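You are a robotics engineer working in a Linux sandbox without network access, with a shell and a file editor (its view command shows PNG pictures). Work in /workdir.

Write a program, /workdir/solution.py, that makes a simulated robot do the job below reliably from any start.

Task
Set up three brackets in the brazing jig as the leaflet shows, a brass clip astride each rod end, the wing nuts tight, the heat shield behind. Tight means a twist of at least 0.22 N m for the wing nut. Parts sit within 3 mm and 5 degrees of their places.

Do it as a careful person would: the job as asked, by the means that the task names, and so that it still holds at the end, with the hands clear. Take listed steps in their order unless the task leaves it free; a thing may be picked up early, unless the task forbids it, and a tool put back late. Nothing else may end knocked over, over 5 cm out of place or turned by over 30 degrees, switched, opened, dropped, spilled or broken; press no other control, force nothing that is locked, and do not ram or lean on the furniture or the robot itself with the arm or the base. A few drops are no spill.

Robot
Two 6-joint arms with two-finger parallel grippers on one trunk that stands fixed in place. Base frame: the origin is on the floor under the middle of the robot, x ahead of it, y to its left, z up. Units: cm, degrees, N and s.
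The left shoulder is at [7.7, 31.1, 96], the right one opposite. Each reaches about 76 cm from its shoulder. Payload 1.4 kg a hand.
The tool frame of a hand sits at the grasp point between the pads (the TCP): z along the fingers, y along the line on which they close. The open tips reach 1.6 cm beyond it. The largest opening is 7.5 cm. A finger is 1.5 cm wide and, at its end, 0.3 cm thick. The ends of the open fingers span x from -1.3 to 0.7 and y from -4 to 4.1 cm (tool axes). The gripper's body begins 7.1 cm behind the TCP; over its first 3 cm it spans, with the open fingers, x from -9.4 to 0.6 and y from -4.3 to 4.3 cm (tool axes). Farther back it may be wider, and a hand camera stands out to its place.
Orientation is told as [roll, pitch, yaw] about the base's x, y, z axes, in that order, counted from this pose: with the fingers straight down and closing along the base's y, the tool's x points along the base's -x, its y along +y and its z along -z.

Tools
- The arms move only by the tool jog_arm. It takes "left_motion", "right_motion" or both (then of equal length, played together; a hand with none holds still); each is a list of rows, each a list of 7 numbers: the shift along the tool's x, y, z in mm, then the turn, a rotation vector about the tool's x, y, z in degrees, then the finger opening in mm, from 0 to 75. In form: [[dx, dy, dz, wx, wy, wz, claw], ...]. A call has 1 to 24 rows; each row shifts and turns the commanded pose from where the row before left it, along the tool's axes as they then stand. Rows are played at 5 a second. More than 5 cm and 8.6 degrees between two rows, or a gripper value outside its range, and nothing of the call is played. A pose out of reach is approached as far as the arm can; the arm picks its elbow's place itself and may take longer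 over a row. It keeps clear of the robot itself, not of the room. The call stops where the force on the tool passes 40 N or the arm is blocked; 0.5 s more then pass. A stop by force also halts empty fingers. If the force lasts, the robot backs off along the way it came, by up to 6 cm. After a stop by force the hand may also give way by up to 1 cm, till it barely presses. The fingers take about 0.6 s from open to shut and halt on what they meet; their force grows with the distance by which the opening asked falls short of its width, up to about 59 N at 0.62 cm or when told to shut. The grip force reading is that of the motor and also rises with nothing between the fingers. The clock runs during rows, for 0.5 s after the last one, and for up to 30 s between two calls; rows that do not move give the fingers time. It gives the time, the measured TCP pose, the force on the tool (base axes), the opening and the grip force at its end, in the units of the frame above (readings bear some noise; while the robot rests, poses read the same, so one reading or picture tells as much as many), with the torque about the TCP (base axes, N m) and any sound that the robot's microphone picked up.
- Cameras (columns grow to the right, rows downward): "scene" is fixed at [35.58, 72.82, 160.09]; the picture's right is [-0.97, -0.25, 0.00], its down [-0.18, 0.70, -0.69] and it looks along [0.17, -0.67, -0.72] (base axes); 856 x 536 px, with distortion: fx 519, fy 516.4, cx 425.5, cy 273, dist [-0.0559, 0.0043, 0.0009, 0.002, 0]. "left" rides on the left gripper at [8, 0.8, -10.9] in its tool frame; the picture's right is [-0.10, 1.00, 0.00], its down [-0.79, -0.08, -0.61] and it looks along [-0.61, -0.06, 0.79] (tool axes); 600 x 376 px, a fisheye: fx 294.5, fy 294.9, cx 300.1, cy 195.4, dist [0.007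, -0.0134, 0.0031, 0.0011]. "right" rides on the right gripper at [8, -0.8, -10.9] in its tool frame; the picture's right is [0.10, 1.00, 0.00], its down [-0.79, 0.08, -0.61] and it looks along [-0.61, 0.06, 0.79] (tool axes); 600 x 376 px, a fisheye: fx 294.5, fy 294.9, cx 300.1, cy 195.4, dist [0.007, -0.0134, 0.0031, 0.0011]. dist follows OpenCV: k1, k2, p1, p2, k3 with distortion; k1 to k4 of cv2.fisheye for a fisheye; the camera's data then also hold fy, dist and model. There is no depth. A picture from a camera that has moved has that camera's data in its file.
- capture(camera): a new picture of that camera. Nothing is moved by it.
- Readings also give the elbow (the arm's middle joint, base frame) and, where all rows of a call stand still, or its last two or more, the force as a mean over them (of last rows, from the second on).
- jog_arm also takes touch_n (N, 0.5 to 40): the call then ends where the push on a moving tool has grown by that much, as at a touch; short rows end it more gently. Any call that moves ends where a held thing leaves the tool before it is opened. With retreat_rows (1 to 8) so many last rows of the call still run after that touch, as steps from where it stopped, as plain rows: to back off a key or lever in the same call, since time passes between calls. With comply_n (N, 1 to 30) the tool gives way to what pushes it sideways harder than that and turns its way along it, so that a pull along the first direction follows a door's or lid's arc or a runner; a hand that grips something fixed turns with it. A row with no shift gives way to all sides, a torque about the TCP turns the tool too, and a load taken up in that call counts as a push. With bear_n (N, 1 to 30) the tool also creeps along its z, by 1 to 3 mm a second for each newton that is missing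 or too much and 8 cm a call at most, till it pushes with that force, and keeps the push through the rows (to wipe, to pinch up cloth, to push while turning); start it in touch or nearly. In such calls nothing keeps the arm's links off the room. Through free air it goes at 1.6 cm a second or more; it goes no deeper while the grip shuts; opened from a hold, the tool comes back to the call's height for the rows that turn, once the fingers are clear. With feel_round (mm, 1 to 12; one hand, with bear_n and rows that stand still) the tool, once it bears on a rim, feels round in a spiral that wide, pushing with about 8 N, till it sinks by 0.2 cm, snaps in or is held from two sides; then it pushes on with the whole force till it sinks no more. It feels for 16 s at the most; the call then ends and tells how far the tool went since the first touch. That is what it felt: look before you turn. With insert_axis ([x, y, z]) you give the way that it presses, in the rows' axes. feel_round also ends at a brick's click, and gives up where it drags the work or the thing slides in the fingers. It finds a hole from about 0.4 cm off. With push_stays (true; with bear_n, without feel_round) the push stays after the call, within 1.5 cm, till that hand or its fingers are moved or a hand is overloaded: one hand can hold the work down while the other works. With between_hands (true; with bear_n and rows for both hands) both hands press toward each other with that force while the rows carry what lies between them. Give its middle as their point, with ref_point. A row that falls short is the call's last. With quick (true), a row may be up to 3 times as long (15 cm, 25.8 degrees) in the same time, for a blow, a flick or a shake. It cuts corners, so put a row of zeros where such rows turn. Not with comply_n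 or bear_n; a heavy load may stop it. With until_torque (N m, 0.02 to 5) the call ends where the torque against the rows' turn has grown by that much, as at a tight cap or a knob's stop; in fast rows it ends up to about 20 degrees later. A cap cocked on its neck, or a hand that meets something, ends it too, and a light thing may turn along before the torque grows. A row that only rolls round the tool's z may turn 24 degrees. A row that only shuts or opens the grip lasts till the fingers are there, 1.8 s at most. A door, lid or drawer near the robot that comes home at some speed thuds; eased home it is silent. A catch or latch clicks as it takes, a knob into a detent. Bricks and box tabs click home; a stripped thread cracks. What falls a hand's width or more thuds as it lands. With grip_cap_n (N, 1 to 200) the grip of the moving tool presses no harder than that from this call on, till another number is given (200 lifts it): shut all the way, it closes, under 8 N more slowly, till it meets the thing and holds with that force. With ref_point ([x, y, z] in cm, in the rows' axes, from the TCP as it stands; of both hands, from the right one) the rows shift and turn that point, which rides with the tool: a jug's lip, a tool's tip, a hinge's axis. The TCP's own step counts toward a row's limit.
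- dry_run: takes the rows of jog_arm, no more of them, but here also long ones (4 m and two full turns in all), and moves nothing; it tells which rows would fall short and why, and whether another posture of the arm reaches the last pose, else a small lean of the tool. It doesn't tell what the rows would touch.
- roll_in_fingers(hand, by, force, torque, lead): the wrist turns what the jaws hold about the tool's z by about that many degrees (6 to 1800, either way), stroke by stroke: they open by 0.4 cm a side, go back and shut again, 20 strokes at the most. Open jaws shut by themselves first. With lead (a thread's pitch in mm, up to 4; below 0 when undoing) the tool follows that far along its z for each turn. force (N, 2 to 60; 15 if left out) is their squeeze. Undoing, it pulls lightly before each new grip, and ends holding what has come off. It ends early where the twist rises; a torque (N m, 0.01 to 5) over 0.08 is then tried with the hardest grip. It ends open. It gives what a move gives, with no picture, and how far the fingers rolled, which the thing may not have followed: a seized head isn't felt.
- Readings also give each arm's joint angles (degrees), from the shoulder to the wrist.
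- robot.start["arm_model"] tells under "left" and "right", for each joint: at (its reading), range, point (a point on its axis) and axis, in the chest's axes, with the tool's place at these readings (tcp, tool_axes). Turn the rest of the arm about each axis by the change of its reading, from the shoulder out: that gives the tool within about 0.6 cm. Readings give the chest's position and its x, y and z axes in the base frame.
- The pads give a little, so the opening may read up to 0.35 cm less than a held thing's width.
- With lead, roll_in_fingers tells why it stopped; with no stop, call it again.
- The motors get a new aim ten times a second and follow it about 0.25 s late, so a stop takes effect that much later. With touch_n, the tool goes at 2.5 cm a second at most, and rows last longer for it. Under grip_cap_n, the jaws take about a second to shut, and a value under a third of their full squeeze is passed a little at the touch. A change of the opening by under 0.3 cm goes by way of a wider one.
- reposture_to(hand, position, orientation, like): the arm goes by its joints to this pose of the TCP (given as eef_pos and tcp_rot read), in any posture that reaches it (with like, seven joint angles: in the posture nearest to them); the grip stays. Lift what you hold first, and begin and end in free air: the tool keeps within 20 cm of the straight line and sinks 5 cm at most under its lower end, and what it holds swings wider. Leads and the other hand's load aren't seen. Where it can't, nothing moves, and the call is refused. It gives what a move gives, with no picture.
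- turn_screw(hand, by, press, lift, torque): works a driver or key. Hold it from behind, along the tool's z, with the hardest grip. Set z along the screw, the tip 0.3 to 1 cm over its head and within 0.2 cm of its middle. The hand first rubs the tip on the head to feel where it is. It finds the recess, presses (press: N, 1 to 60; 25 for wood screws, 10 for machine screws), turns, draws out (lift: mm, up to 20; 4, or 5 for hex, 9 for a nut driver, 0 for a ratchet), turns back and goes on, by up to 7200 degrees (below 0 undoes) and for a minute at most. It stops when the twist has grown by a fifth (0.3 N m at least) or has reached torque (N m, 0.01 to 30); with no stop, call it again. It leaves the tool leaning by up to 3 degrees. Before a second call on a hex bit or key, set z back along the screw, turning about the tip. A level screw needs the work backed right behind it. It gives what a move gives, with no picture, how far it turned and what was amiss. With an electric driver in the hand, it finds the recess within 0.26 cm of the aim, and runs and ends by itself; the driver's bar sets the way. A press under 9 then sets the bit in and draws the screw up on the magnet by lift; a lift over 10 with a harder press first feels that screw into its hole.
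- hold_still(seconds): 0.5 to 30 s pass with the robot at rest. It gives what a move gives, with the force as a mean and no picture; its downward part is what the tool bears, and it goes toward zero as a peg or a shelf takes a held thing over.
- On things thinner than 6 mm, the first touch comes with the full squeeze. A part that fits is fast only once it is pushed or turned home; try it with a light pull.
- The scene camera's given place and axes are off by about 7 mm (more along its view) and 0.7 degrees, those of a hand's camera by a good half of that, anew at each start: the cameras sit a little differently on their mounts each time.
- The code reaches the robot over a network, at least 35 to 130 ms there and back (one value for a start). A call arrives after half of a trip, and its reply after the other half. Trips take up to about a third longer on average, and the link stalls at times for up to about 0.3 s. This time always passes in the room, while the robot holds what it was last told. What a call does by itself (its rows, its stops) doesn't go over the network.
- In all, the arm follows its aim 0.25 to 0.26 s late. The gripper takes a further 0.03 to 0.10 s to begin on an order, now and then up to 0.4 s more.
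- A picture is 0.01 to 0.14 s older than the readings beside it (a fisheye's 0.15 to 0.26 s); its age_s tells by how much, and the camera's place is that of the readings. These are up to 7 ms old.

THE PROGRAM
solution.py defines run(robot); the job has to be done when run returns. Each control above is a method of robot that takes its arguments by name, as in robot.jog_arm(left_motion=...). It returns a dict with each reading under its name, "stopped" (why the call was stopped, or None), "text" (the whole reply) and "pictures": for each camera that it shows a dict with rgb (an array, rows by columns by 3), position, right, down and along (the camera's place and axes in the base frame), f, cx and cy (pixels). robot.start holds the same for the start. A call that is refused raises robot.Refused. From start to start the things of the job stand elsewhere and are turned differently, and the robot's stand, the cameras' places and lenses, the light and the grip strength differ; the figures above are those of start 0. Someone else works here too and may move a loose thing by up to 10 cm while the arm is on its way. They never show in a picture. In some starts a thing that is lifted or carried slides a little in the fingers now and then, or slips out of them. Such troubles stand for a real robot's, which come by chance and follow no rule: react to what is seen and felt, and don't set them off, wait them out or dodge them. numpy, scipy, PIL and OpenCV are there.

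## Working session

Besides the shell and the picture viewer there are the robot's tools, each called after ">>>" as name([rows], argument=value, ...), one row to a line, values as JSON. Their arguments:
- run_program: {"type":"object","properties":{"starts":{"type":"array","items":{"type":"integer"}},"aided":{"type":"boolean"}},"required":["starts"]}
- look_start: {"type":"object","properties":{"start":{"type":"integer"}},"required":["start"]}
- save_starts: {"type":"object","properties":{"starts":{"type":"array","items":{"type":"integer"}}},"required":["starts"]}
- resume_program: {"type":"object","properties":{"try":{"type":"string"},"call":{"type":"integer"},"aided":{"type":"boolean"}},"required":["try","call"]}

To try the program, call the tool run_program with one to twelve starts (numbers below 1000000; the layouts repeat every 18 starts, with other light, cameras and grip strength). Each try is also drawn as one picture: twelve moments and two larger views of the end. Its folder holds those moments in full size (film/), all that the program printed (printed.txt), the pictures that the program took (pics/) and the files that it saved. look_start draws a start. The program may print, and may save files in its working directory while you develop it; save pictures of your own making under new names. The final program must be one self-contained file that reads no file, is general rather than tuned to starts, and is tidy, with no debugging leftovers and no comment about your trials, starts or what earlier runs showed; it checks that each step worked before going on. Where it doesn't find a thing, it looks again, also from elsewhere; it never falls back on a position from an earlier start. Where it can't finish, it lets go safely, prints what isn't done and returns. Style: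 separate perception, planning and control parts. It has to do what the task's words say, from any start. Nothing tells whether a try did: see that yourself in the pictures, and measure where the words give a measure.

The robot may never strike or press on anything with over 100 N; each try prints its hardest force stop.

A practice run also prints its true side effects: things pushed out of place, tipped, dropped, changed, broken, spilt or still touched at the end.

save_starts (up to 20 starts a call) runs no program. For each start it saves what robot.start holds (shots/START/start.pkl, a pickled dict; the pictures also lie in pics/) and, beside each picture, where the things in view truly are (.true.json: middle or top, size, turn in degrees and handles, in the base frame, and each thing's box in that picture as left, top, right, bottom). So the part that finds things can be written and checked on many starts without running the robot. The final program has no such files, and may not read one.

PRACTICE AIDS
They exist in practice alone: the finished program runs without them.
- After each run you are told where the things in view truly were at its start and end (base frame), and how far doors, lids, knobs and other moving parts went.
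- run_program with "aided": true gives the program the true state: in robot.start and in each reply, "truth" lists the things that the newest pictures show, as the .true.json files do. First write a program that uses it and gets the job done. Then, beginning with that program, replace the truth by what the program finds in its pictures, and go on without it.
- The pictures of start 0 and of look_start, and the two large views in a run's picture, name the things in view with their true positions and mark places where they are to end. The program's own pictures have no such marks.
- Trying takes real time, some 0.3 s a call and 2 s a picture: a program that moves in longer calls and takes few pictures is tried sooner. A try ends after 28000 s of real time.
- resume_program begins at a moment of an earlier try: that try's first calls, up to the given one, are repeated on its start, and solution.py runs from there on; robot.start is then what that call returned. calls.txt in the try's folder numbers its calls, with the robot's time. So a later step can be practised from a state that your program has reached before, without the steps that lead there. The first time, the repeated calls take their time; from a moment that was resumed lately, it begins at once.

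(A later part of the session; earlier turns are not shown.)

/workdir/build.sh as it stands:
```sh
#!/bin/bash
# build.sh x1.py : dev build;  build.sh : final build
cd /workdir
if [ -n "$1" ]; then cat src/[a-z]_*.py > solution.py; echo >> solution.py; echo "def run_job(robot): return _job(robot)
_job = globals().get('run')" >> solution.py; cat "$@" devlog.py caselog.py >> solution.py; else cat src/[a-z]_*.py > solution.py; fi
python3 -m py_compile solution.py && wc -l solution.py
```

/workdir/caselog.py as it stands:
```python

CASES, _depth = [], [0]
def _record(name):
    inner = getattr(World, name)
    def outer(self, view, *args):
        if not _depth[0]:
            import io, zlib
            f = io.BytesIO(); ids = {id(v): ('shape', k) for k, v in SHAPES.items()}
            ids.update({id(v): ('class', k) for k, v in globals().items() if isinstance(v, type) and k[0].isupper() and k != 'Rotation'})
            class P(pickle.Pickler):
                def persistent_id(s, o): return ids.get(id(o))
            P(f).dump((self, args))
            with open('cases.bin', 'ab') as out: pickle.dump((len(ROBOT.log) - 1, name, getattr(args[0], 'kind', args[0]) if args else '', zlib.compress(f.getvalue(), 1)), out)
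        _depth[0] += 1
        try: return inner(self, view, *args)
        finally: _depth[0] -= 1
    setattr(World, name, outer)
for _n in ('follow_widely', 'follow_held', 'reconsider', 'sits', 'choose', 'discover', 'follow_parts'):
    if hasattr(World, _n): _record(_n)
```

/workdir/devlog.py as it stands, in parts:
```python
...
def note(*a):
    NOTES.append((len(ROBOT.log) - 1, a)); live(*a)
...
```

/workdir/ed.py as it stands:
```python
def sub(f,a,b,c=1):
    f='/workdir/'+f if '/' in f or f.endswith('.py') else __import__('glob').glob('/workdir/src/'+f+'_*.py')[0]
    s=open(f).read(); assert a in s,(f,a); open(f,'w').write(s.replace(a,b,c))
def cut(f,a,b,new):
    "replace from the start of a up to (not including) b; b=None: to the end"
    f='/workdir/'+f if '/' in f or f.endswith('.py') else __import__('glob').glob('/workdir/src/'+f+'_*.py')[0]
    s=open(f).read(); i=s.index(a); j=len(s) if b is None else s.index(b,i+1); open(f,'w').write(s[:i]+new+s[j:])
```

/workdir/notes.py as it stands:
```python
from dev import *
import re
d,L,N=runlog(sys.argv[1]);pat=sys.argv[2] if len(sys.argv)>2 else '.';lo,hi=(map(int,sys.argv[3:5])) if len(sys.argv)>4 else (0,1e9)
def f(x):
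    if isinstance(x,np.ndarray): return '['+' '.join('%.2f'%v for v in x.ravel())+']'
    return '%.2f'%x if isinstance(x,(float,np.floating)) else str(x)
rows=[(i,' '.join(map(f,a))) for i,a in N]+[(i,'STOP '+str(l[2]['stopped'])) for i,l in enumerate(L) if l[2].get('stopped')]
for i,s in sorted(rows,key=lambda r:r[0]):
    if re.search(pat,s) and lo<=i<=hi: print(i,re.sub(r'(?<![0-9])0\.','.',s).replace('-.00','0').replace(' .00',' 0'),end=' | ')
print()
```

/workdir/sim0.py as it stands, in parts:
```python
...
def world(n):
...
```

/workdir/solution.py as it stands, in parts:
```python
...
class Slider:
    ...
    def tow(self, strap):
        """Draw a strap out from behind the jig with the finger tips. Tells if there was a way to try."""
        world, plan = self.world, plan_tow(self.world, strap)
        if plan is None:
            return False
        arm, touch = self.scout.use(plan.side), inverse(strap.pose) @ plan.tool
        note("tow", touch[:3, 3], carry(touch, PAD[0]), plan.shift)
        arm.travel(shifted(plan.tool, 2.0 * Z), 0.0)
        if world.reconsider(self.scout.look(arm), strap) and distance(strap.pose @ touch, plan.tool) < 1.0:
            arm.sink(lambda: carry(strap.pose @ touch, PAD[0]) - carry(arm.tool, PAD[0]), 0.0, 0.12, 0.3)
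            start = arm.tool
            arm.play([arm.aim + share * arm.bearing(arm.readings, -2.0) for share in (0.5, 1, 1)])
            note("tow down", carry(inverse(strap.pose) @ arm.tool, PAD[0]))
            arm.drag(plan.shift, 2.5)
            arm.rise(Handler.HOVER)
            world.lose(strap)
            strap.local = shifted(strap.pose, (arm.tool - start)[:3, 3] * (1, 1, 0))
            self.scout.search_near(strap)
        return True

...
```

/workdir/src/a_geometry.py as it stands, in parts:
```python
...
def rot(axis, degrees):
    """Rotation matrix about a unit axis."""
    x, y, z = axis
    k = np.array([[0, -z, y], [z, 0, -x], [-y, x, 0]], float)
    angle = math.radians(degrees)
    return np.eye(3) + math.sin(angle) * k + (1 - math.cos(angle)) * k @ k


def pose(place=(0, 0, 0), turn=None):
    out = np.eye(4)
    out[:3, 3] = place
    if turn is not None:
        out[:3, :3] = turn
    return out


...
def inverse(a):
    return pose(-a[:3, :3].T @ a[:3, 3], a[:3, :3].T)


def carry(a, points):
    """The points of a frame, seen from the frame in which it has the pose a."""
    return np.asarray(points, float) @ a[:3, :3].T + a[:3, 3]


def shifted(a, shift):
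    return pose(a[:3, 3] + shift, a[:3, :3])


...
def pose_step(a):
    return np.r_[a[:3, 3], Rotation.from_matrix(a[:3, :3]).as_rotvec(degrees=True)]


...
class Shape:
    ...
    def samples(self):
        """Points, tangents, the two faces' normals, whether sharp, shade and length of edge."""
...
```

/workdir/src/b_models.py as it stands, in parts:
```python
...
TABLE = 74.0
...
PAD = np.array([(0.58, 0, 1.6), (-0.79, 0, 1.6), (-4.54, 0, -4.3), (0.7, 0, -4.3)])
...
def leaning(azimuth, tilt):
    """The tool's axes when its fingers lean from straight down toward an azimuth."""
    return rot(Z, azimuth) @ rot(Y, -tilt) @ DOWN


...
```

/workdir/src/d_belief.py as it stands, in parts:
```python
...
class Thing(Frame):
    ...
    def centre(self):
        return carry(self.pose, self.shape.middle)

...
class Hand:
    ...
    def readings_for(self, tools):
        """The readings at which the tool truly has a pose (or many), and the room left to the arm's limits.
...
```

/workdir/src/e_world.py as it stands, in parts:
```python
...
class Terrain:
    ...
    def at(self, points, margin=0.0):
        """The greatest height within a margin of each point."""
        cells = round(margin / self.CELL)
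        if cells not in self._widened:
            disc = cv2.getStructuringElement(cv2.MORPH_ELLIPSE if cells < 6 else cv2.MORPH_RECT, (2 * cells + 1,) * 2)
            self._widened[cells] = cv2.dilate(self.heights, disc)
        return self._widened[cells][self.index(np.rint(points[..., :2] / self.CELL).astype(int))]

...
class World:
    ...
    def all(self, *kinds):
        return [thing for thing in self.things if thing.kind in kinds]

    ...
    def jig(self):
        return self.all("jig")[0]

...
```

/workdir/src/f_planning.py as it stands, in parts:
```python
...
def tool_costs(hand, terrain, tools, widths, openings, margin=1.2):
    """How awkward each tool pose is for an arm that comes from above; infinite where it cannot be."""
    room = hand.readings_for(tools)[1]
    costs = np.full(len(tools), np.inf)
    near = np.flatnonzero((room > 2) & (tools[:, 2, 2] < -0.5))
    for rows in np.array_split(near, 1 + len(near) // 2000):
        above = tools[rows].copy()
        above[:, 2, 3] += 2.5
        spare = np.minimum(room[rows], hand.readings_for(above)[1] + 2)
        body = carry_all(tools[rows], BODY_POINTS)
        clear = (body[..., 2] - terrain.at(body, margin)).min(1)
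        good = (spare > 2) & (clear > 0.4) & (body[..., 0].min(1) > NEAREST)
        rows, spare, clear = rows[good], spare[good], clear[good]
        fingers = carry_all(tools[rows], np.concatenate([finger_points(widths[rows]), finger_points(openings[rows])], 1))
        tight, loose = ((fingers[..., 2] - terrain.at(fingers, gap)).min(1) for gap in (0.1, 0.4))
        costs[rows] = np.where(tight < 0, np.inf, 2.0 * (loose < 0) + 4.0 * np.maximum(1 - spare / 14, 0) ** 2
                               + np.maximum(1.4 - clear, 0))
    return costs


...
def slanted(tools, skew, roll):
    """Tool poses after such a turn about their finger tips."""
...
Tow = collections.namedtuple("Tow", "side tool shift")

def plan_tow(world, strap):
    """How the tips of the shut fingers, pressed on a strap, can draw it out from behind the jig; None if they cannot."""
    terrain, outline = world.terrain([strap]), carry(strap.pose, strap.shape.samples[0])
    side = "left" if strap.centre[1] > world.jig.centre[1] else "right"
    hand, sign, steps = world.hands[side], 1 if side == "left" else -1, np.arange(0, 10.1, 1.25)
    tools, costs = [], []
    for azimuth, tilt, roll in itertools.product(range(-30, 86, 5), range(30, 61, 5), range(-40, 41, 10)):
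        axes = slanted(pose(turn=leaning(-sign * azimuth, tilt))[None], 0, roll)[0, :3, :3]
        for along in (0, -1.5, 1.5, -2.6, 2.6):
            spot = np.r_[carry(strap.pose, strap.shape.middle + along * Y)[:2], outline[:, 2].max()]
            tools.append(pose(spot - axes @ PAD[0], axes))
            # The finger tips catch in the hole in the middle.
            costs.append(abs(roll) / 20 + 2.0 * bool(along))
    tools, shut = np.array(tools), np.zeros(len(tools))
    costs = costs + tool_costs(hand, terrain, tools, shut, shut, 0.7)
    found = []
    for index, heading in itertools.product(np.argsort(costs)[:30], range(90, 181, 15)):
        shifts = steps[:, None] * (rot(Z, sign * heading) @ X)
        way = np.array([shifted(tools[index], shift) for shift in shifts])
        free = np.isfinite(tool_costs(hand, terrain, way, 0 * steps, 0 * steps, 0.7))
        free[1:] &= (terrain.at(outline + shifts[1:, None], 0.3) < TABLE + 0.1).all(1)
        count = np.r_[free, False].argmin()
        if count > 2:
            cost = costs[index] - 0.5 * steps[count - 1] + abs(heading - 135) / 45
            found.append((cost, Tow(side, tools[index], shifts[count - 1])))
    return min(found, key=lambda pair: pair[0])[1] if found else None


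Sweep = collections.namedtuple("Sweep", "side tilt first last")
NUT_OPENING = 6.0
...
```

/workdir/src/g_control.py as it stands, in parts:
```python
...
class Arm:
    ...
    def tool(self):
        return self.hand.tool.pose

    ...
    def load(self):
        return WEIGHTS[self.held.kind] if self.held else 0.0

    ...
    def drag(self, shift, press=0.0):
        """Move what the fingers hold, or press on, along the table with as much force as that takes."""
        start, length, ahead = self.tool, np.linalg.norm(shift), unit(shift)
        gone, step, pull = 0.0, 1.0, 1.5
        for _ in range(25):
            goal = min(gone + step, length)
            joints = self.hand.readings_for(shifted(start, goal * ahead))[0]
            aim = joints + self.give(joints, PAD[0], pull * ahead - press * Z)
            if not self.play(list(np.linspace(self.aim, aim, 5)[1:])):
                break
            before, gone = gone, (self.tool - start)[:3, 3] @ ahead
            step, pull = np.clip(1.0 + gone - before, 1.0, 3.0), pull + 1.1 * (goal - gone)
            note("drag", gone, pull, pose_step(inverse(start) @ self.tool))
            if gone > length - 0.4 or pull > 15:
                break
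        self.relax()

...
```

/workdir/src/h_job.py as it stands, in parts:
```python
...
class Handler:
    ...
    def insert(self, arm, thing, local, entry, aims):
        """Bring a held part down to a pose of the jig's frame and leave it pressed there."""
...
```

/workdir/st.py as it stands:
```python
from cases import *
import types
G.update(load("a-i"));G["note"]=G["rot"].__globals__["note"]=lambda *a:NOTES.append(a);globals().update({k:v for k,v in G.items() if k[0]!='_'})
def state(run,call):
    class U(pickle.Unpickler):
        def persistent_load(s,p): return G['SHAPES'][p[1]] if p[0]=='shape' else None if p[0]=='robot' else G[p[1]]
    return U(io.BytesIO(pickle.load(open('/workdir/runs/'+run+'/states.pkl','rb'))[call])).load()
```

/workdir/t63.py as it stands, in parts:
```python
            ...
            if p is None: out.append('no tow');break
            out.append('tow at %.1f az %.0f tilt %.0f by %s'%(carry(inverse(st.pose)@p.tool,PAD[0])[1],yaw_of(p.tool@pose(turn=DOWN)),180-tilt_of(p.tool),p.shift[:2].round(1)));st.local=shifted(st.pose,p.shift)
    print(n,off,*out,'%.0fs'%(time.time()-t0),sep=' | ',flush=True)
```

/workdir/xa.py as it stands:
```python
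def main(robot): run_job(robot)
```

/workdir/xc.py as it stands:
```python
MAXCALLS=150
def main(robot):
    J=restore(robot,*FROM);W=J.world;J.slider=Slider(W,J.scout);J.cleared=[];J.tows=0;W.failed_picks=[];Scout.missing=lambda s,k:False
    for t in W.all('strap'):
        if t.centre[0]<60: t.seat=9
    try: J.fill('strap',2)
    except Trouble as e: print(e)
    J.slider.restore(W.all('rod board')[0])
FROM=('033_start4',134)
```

```bash
cd /workdir && python3 notes.py 041_start4 '^(tow|drag|handle|board|sink|leg|trouble|grip|STOP|rolled|wider|other)' | cut -c1-5200; grep -n "" runs/041_start4/calls.txt | head -3
```

```text
8 handle 6.99 [-.15 -.05 -.07 .14 -.06 .22] | 9 drag .52 2.02 [.53 -.04 -.10 .07 -.76 .22] | 10 drag 1.59 2.53 [1.44 -.07 -.67 .08 -1.13 .25] | 11 drag 3.15 3.08 [2.85 -.13 -1.33 .04 -1.10 .18] | 12 drag 5.30 3.53 [4.81 -.13 -2.23 .14 -1.08 .36] | 13 drag 8.16 3.69 [7.41 -.22 -3.42 .14 -.66 .54] | 14 drag 10.16 4.01 [9.23 -.31 -4.24 .13 -1.05 .55] | 20 board [45.19 -43.20 74.88] -.97 | 20 tow [.68 3.14 2.86] [-.01 2.60 1.40] [-2.59 -9.66 0] | 24 sink [.07 .02 1.22] -.17 | 25 sink [.05 .07 .48] -.11 | 26 sink [.12 .09 .05] -.07 | 27 tow down [-.38 2.34 1.22] | 28 drag 2.02 .38 [2.25 -.46 -.60 .32 1.67 1.43] | 29 drag 4.54 .90 [3.85 -1.31 -2.38 -.95 -.40 .76] | 30 drag 7.20 1.28 [5.57 -2.27 -4.17 -1.18 -.70 1.07] | 31 drag 10.39 .85 [7.62 -3.66 -6.18 -.39 1.37 1.60] | 42 tow [.68 3.14 2.87] [-.01 2.60 1.41] [-2.59 -9.66 0] | 46 sink [.00 -.05 1.12] -.08 | 47 sink [.03 -.01 .42] .02 | 48 sink [.07 -.01 .04] .05 | 49 tow down [-.50 2.29 1.24] | 50 drag 2.12 .27 [2.36 -.34 -.75 .24 1.87 1.67] | 51 drag 4.75 .67 [3.94 -1.41 -2.57 -1.04 .01 1.03] | 52 drag 7.45 1.01 [5.68 -2.34 -4.41 -1.42 -.13 1.15] | 53 drag 10.03 .97 [7.29 -3.38 -6.14 -.90 .29 1.48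] | 64 tow [.68 3.14 2.86] [-.01 2.60 1.40] [-2.59 -9.66 0] | 68 sink [-.04 0 1.12] -.11 | 69 sink [-.03 .06 .30] -.13 | 70 sink [.07 .05 .05] -.07 | 71 tow down [-.42 2.29 1.21] | 72 drag 1.81 .61 [1.90 -.58 -.57 .73 .98 .75] | 73 drag 4.19 1.08 [3.59 -1.21 -2.17 -.97 -.47 .58] | 74 drag 7.24 1.03 [5.55 -2.33 -4.23 -.86 .43 1.36] | 75 drag 10.21 .80 [7.42 -3.44 -6.25 -.48 .99 1.45] | 86 tow [.68 3.13 2.88] [-.01 2.60 1.41] [-2.59 -9.66 0] | 90 sink [-.01 .02 1.09] -.13 | 91 sink [-.03 .01 .27] -.15 | 92 sink [.02 -.01 .01] -.13 | 93 tow down [-.32 2.45 1.22] | 94 drag 1.88 .53 [2.17 -.36 -.54 .38 1.79 1.26] | 95 drag 4.36 .98 [3.71 -1.33 -2.23 -.93 -.30 .46] | 96 drag 7.20 1.15 [5.54 -2.37 -4.13 -.99 -.20 1.04] | 97 drag 10.26 .87 [7.48 -3.59 -6.16 -.53 .95 1.34] | 111 leg strap 2 right 18.55 [70.59 -25.82 74.69] 29.48 2.00 | 119 sink [-.45 .17 .42] -.41 | 120 sink [.46 .07 .37] 0 | 121 sink [.22 .02 .04] -.03 | 122 rolled [-.03 -.09 .21] | 123 grip strap 2.00 1.62 .90 [.12 -.50 -.14 -29.68 2.57 -9.94] | 125 trouble the fingers missed a strap | 129 wider strap .33 .90 [-.36 -.11 .01 .34 .35 2.62] | 129 leg strap 2 right 23.35 [70.97 -25.78 74.69] 30.06 2.00 | 137 sink [-.33 .08 .68] -.13 | 138 sink [-.01 .11 .12] .01 | 139 sink [-.04 .02 -.09] -.05 | 140 rolled [.12 -.21 .23] | 141 grip strap 2.00 1.62 1.60 [.08 -.77 -.12 -29.63 2.91 -7.08] | 143 trouble the fingers missed a strap | 
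1:1 1.3 s reposture_to
2:2 2.6 s reposture_to
3:3 6.7 s jog_arm
```

```bash
cd /workdir && cat > e.py <<'EOF'
from ed import *
sub('f','good = (spare > 2) & (clear > 0.4) &','good = (spare > 2) & (clear > margin / 3) &')
cut('f','def plan_tow','Sweep = collections','''def plan_tow(world, strap):
    """How the tips of the shut fingers, set in a strap's hole, can draw it out from behind the jig; or None."""
    terrain, outline = world.terrain([strap]), carry(strap.pose, strap.shape.samples[0])
    side = "left" if strap.centre[1] > world.jig.centre[1] else "right"
    hand, sign, steps = world.hands[side], 1 if side == "left" else -1, np.arange(0, 10.1, 1.25)
    hole = np.r_[strap.centre[:2], outline[:, 2].max()]
    square = np.array([pose(turn=leaning(-sign * azimuth, tilt))
                       for azimuth in range(-30, 91, 4) for tilt in range(28, 63, 2)])
    rolls = np.arange(-45, 46, 5)
    tools = np.concatenate([slanted(square, 0, roll) for roll in rolls])
    tools[:, :3, 3] = hole - tools[:, :3, :3] @ PAD[0]
    shut, found = np.zeros(len(tools)), []
    costs = np.repeat(np.abs(rolls) / 30, len(square)) + np.minimum(tool_costs(hand, terrain, tools, shut, shut, 0.7),
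                                                                    tool_costs(hand, terrain, tools, shut, shut, 0.1) + 2)
    for index, heading in itertools.product(np.argsort(costs)[:20], range(90, 181, 15)):
        shifts = steps[:, None] * (rot(Z, sign * heading) @ X)
        way = np.array([shifted(tools[index], shift) for shift in shifts])
        free = np.isfinite(tool_costs(hand, terrain, way, 0 * steps, 0 * steps, 0.1))
        free[1:] &= (terrain.at(outline + shifts[1:, None], 0.3) < TABLE + 0.1).all(1)
        count = np.r_[free, False].argmin()
        if count > 2:
            cost = costs[index] - 0.5 * steps[count - 1] + abs(heading - 135) / 45
            found.append((cost, Tow(side, tools[index], shifts[count - 1])))
    return min(found, key=lambda pair: pair[0])[1] if found and abs(strap.pose[2, 2]) > 0.95 else None


''')
sub('t63.py',"'tow at %.1f az","'tow room %.1f roll %.2f az")
sub('t63.py',"(carry(inverse(st.pose)@p.tool,PAD[0])[1],","(W.hands['right'].readings_for(p.tool)[1],p.tool[2,1],")
EOF
python3 e.py; for n in 3 4 7 13; do python3 t63.py $n > /tmp/o$n.txt & done; wait; cat /tmp/o{3,4,7,13}.txt; python3 - <<'EOF'
import sys,os;sys.path.insert(0,'/workdir');os.chdir('/workdir')
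from st import *
import glob
for d in sorted(glob.glob('runs/03[389]*')):
    try:
        S=pickle.load(open(d+'/states.pkl','rb'));W=state(d[5:],max(S)).world;print(d[5:],[round(h.joints.offsets[3],1) for h in W.hands.values()],end='; ')
    except Exception as e: pass
EOF
```

```text
3 | -5 | 19 off 41 | grip 15 | grip 20 | 19 off 41 | tow room 7.5 roll 0.34 az 5 tilt 51 by [-2.6 -9.7] | 7 off 0 | 33s
3 | -2.5 | 17 off 33 | grip 10 | grip 20 | 17 off 33 | tow room 13.9 roll 0.34 az 5 tilt 51 by [-2.6 -9.7] | 7 off 0 | 30s
3 | 0 | 15 off 33 | grip 10 | grip 20 | 15 off 33 | tow room 13.5 roll 0.26 az 12 tilt 46 by [-2.6 -9.7] | 7 off 0 | 24s
4 | -5 | None | grip 25 | grip 20 | None | tow room 2.8 roll -0.34 az 90 tilt 55 by [-2.6 -9.7] | 6 off 0 | 31s
4 | -2.5 | None | grip 25 | grip 20 | None | tow room 9.1 roll -0.34 az 90 tilt 55 by [-2.6 -9.7] | 6 off 0 | 30s
4 | 0 | 17 off 31 | grip 25 | grip 20 | 17 off 31 | tow room 14.4 roll -0.34 az 90 tilt 55 by [-2.6 -9.7] | 6 off 0 | 26s
7 | -5 | None | grip 30 | grip 20 | None | tow room 10.3 roll -0.42 az 98 tilt 56 by [-2.6 -9.7] | 8 off 0 | 28s
7 | -2.5 | 16 off 25 | grip 30 | grip 20 | 16 off 25 | tow room 13.0 roll -0.34 az 90 tilt 55 by [-2.6 -9.7] | 7 off 0 | 30s
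7 | 0 | 13 off 20 | grip 30 | grip 20 | 13 off 20 | tow room 12.2 roll -0.09 az 56 tilt 52 by [-2.6 -9.7] | 7 off 0 | 27s
13 | -5 | None | grip 25 | grip 20 | None | tow room 4.1 roll -0.42 az 100 tilt 58 by [-2.6 -9.7] | 9 off 13 | tow room 18.2 roll 0.00 az 6 tilt 46 by [-2.6 -9.7] | 7 off 0 | 32s
13 | -2.5 | 16 off 20 | grip 20 | grip 20 | 16 off 20 | tow room 10.4 roll -0.42 az 100 tilt 58 by [-2.6 -9.7] | 9 off 13 | tow room 15.9 roll 0.00 az -10 tilt 44 by [-2.6 -9.7] | 6 off 0 | 32s
13 | 0 | 13 off 8 | 13s
033_start4 [np.float64(1.5), np.float64(-0.3)]; 033_start7 [np.float64(3.1), np.float64(-1.0)]; 038_start198 [np.float64(-2.3), np.float64(-5.2)]; 038_start199 [np.float64(7.1), np.float64(0.4)]; 039_start200 [np.float64(2.2), np.float64(0.5)]; 039_start201 [np.float64(-2.2), np.float64(0.2)]; 039_start203 [np.float64(-1.5), np.float64(-0.3)]; 039_start204 [np.float64(2.5), np.float64(-1.5)]; 039_start206 [np.float64(-6.1), np.float64(3.7)]; 039_start207 [np.float64(3.1), np.float64(2.9)]; 039_start208 [np.float64(0.4), np.float64(-2.5)]; 039_start209 [np.float64(-3.5), np.float64(-1.2)]; 
```

```bash
cd /workdir && cat > e.py <<'EOF'
from ed import *
sub('g','gone, step, pull = 0.0, 1.0, 1.5','gone, step, pull = 0.0, 1.0, 0.3 if press else 1.5')
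sub('g','note("drag", gone, pull, pose_step(inverse(start) @ self.tool))','note("drag", gone, pull, (self.tool - start)[:3, 3])')
sub('xc.py','MAXCALLS=150','MAXCALLS=62')
EOF
python3 e.py; ./build.sh xc.py
```

```text
2975 solution.py
```

>>> resume_program(try="033_start4", call=134)

```text
start 4: the program ran to its end; ended at 346 s after 62 calls; force stops 0; side effects: none; picture: runs/042_start4/film.png
truly, at the start (base frame, cm): sheet offcut middle [43.3, 31.1, 75.9], turned -91.0 degrees; bent rod middle [62.4, -34.8, 76.2], turned -90.0 degrees; clamp strap middle [70.7, -25.9, 74.7], turned 86.0 degrees; brass clip middle [43.3, 21.8, 75.3], turned -93.0 degrees; brass clip middle [43.0, 17.0, 75.3], turned -100.0 degrees; sheet offcut middle [51.3, 30.6, 75.9], turned -96.0 degrees; bent rod middle [62.3, -43.0, 76.2], turned -93.0 degrees; clamp strap middle [50.1, -42.8, 75.6], turned -4.0 degrees; brass clip middle [50.8, 21.4, 75.3], turned -86.0 degrees; brass clip middle [50.5, 16.6, 75.3], turned -93.0 degrees; sheet offcut middle [59.3, 30.2, 75.9], turned -92.0 degrees; bent rod middle [62.2, -51.2, 76.2], turned -89.0 degrees; clamp strap middle [50.6, -47.7, 75.6], turned 157.0 degrees; brass clip middle [58.3, 20.9, 75.3], turned -79.0 degrees; brass clip middle [58.0, 16.1, 75.3], turned -86.0 degrees; heat shield middle [67.5, 24.6, 78.7], turned -93.0 degrees
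truly, at the end (base frame, cm): sheet offcut middle [43.3, 31.1, 75.9], turned -91.0 degrees; bent rod middle [55.5, -22.1, 82.5], turned -90.0 degrees; clamp strap middle [69.0, -35.6, 74.7], turned 84.0 degrees; brass clip middle [43.3, 21.8, 75.3], turned -93.0 degrees; brass clip middle [43.0, 17.0, 75.3], turned -100.0 degrees; sheet offcut middle [51.3, 30.6, 75.9], turned -96.0 degrees; bent rod middle [55.5, -10.6, 82.5], turned -90.0 degrees; brass clip middle [50.8, 21.4, 75.3], turned -86.0 degrees; brass clip middle [50.5, 16.6, 75.3], turned -93.0 degrees; sheet offcut middle [59.3, 30.2, 75.9], turned -92.0 degrees; bent rod middle [55.5, 0.9, 82.5], turned -90.0 degrees; clamp strap middle [41.6, -47.8, 75.6], turned 157.0 degrees; brass clip middle [58.3, 20.9, 75.3], turned -79.0 degrees; brass clip middle [58.0, 16.1, 75.3], turned -86.0 degrees; heat shield middle [67.5, 24.6, 78.7], turned -93.0 degrees; rod board middle [45.8, -43.0, 74.9], turned -91.0 degrees
real 171 cpu 30 calls 63
```

```bash
cd /workdir; python3 notes.py 042_start4 '^(tow|drag|handle|board|sink|leg|trouble|grip|STOP|rolled|wider|other)' 20 200| cut -c1-3200
```

```text
24 sink [.15 .05 1.34] .23 | 25 sink [.38 .03 .87] .56 | 26 sink [.50 -.18 .43] .74 | 27 sink [.43 -.21 .17] .66 | 28 sink [.42 -.20 .27] .76 | 29 sink [.41 -.20 .31] .81 | 30 sink [.38 -.26 .34] .90 | 31 sink [.37 -.27 .40] 1.05 | 32 sink [.40 -.25 .45] 1.25 | 33 tow down [-.26 .27 1.53] | 34 drag .78 .54 [.22 -.87 -.04] | 35 drag 2.16 .98 [.28 -2.32 -.18] | 36 drag 4.84 .66 [-1.59 -4.58 -1.48] | 37 drag 8.07 .41 [-2.61 -7.66 -1.49] | 38 drag 10.11 .28 [-3.20 -9.61 -1.46] | 49 tow [.68 .73 2.78] [-.01 0 1.41] [-2.59 -9.66 0] | 53 sink [.17 -.09 1.18] -.04 | 54 sink [.40 -.09 .64] .22 | 55 sink [.35 -.15 -.01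] -.04 | 56 tow down [-.26 .05 1.15] | 57 drag .60 .74 [-.02 -.62 -.16] | 58 drag 1.66 1.34 [.13 -1.75 -.26] | 59 drag 3.77 1.28 [-.40 -3.80 -.30] | 60 drag 6.78 1.26 [-1.21 -6.70 -.30] | 61 drag 10.05 .97 [-2.09 -9.84 -.31] | 
```

```bash
cd /workdir && cat > e.py <<'EOF'
from ed import *
sub('h','carry(arm.tool, PAD[0]), 0.0, 0.12, 0.3)','carry(arm.tool, PAD[0]), 0.35, 0.1, 0.2)')
EOF
python3 e.py; cp -r src bak/src_2355; ./build.sh xa.py; python3 -m pyflakes solution.py 2>/dev/null | head
sed -n '/def next_move/,/def step/p' src/i_job.py
```

```text
2967 solution.py
    def next_move(self, kind, index):
        """A loose part and the first leg of its way to a seat."""
        world, spots, checked = self.world, iter(self.scout.spots(kind)), []
        while True:
            move = next_leg(world, kind, world.jig.pose @ landing(kind, index))
            if move is not None and not is_awkward(world, *move):
                return move
            doubted = [thing for thing in world.loose(kind) if thing not in checked]
            if doubted:
                checked.append(doubted[0])
                self.scout.look_closely(doubted[0])
            elif self.scout.missing(kind) and self.scout.search(kind, spots):
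                continue
            elif kind == "strap" and self.free_strap():
                continue
            elif move is not None:
                return move
            elif not self.scout.search(kind, spots):
                raise Trouble(f"a {kind} lies out of reach" if world.loose(kind) else f"no further {kind} was found")

    def fill(self, kind, index):
        """Bring a part to one seat."""
        save(self)
        for _ in range(10):
            thing, leg = self.next_move(kind, index)
            note("leg", kind, index, leg.side, leg.cost, thing.centre, 180 - tilt_of(leg.tool), leg.grasp.width)
            try:
                self.handler.move(thing, leg, index)
            except Trouble as trouble:
                note("trouble", str(trouble))
                thing.failures += 1
            if thing.seat is not None:
                return thing
            if thing not in self.world.things:
                self.scout.search_near(thing)
        raise Trouble(f"a {kind} would not sit")

    def step(self, kind):
```

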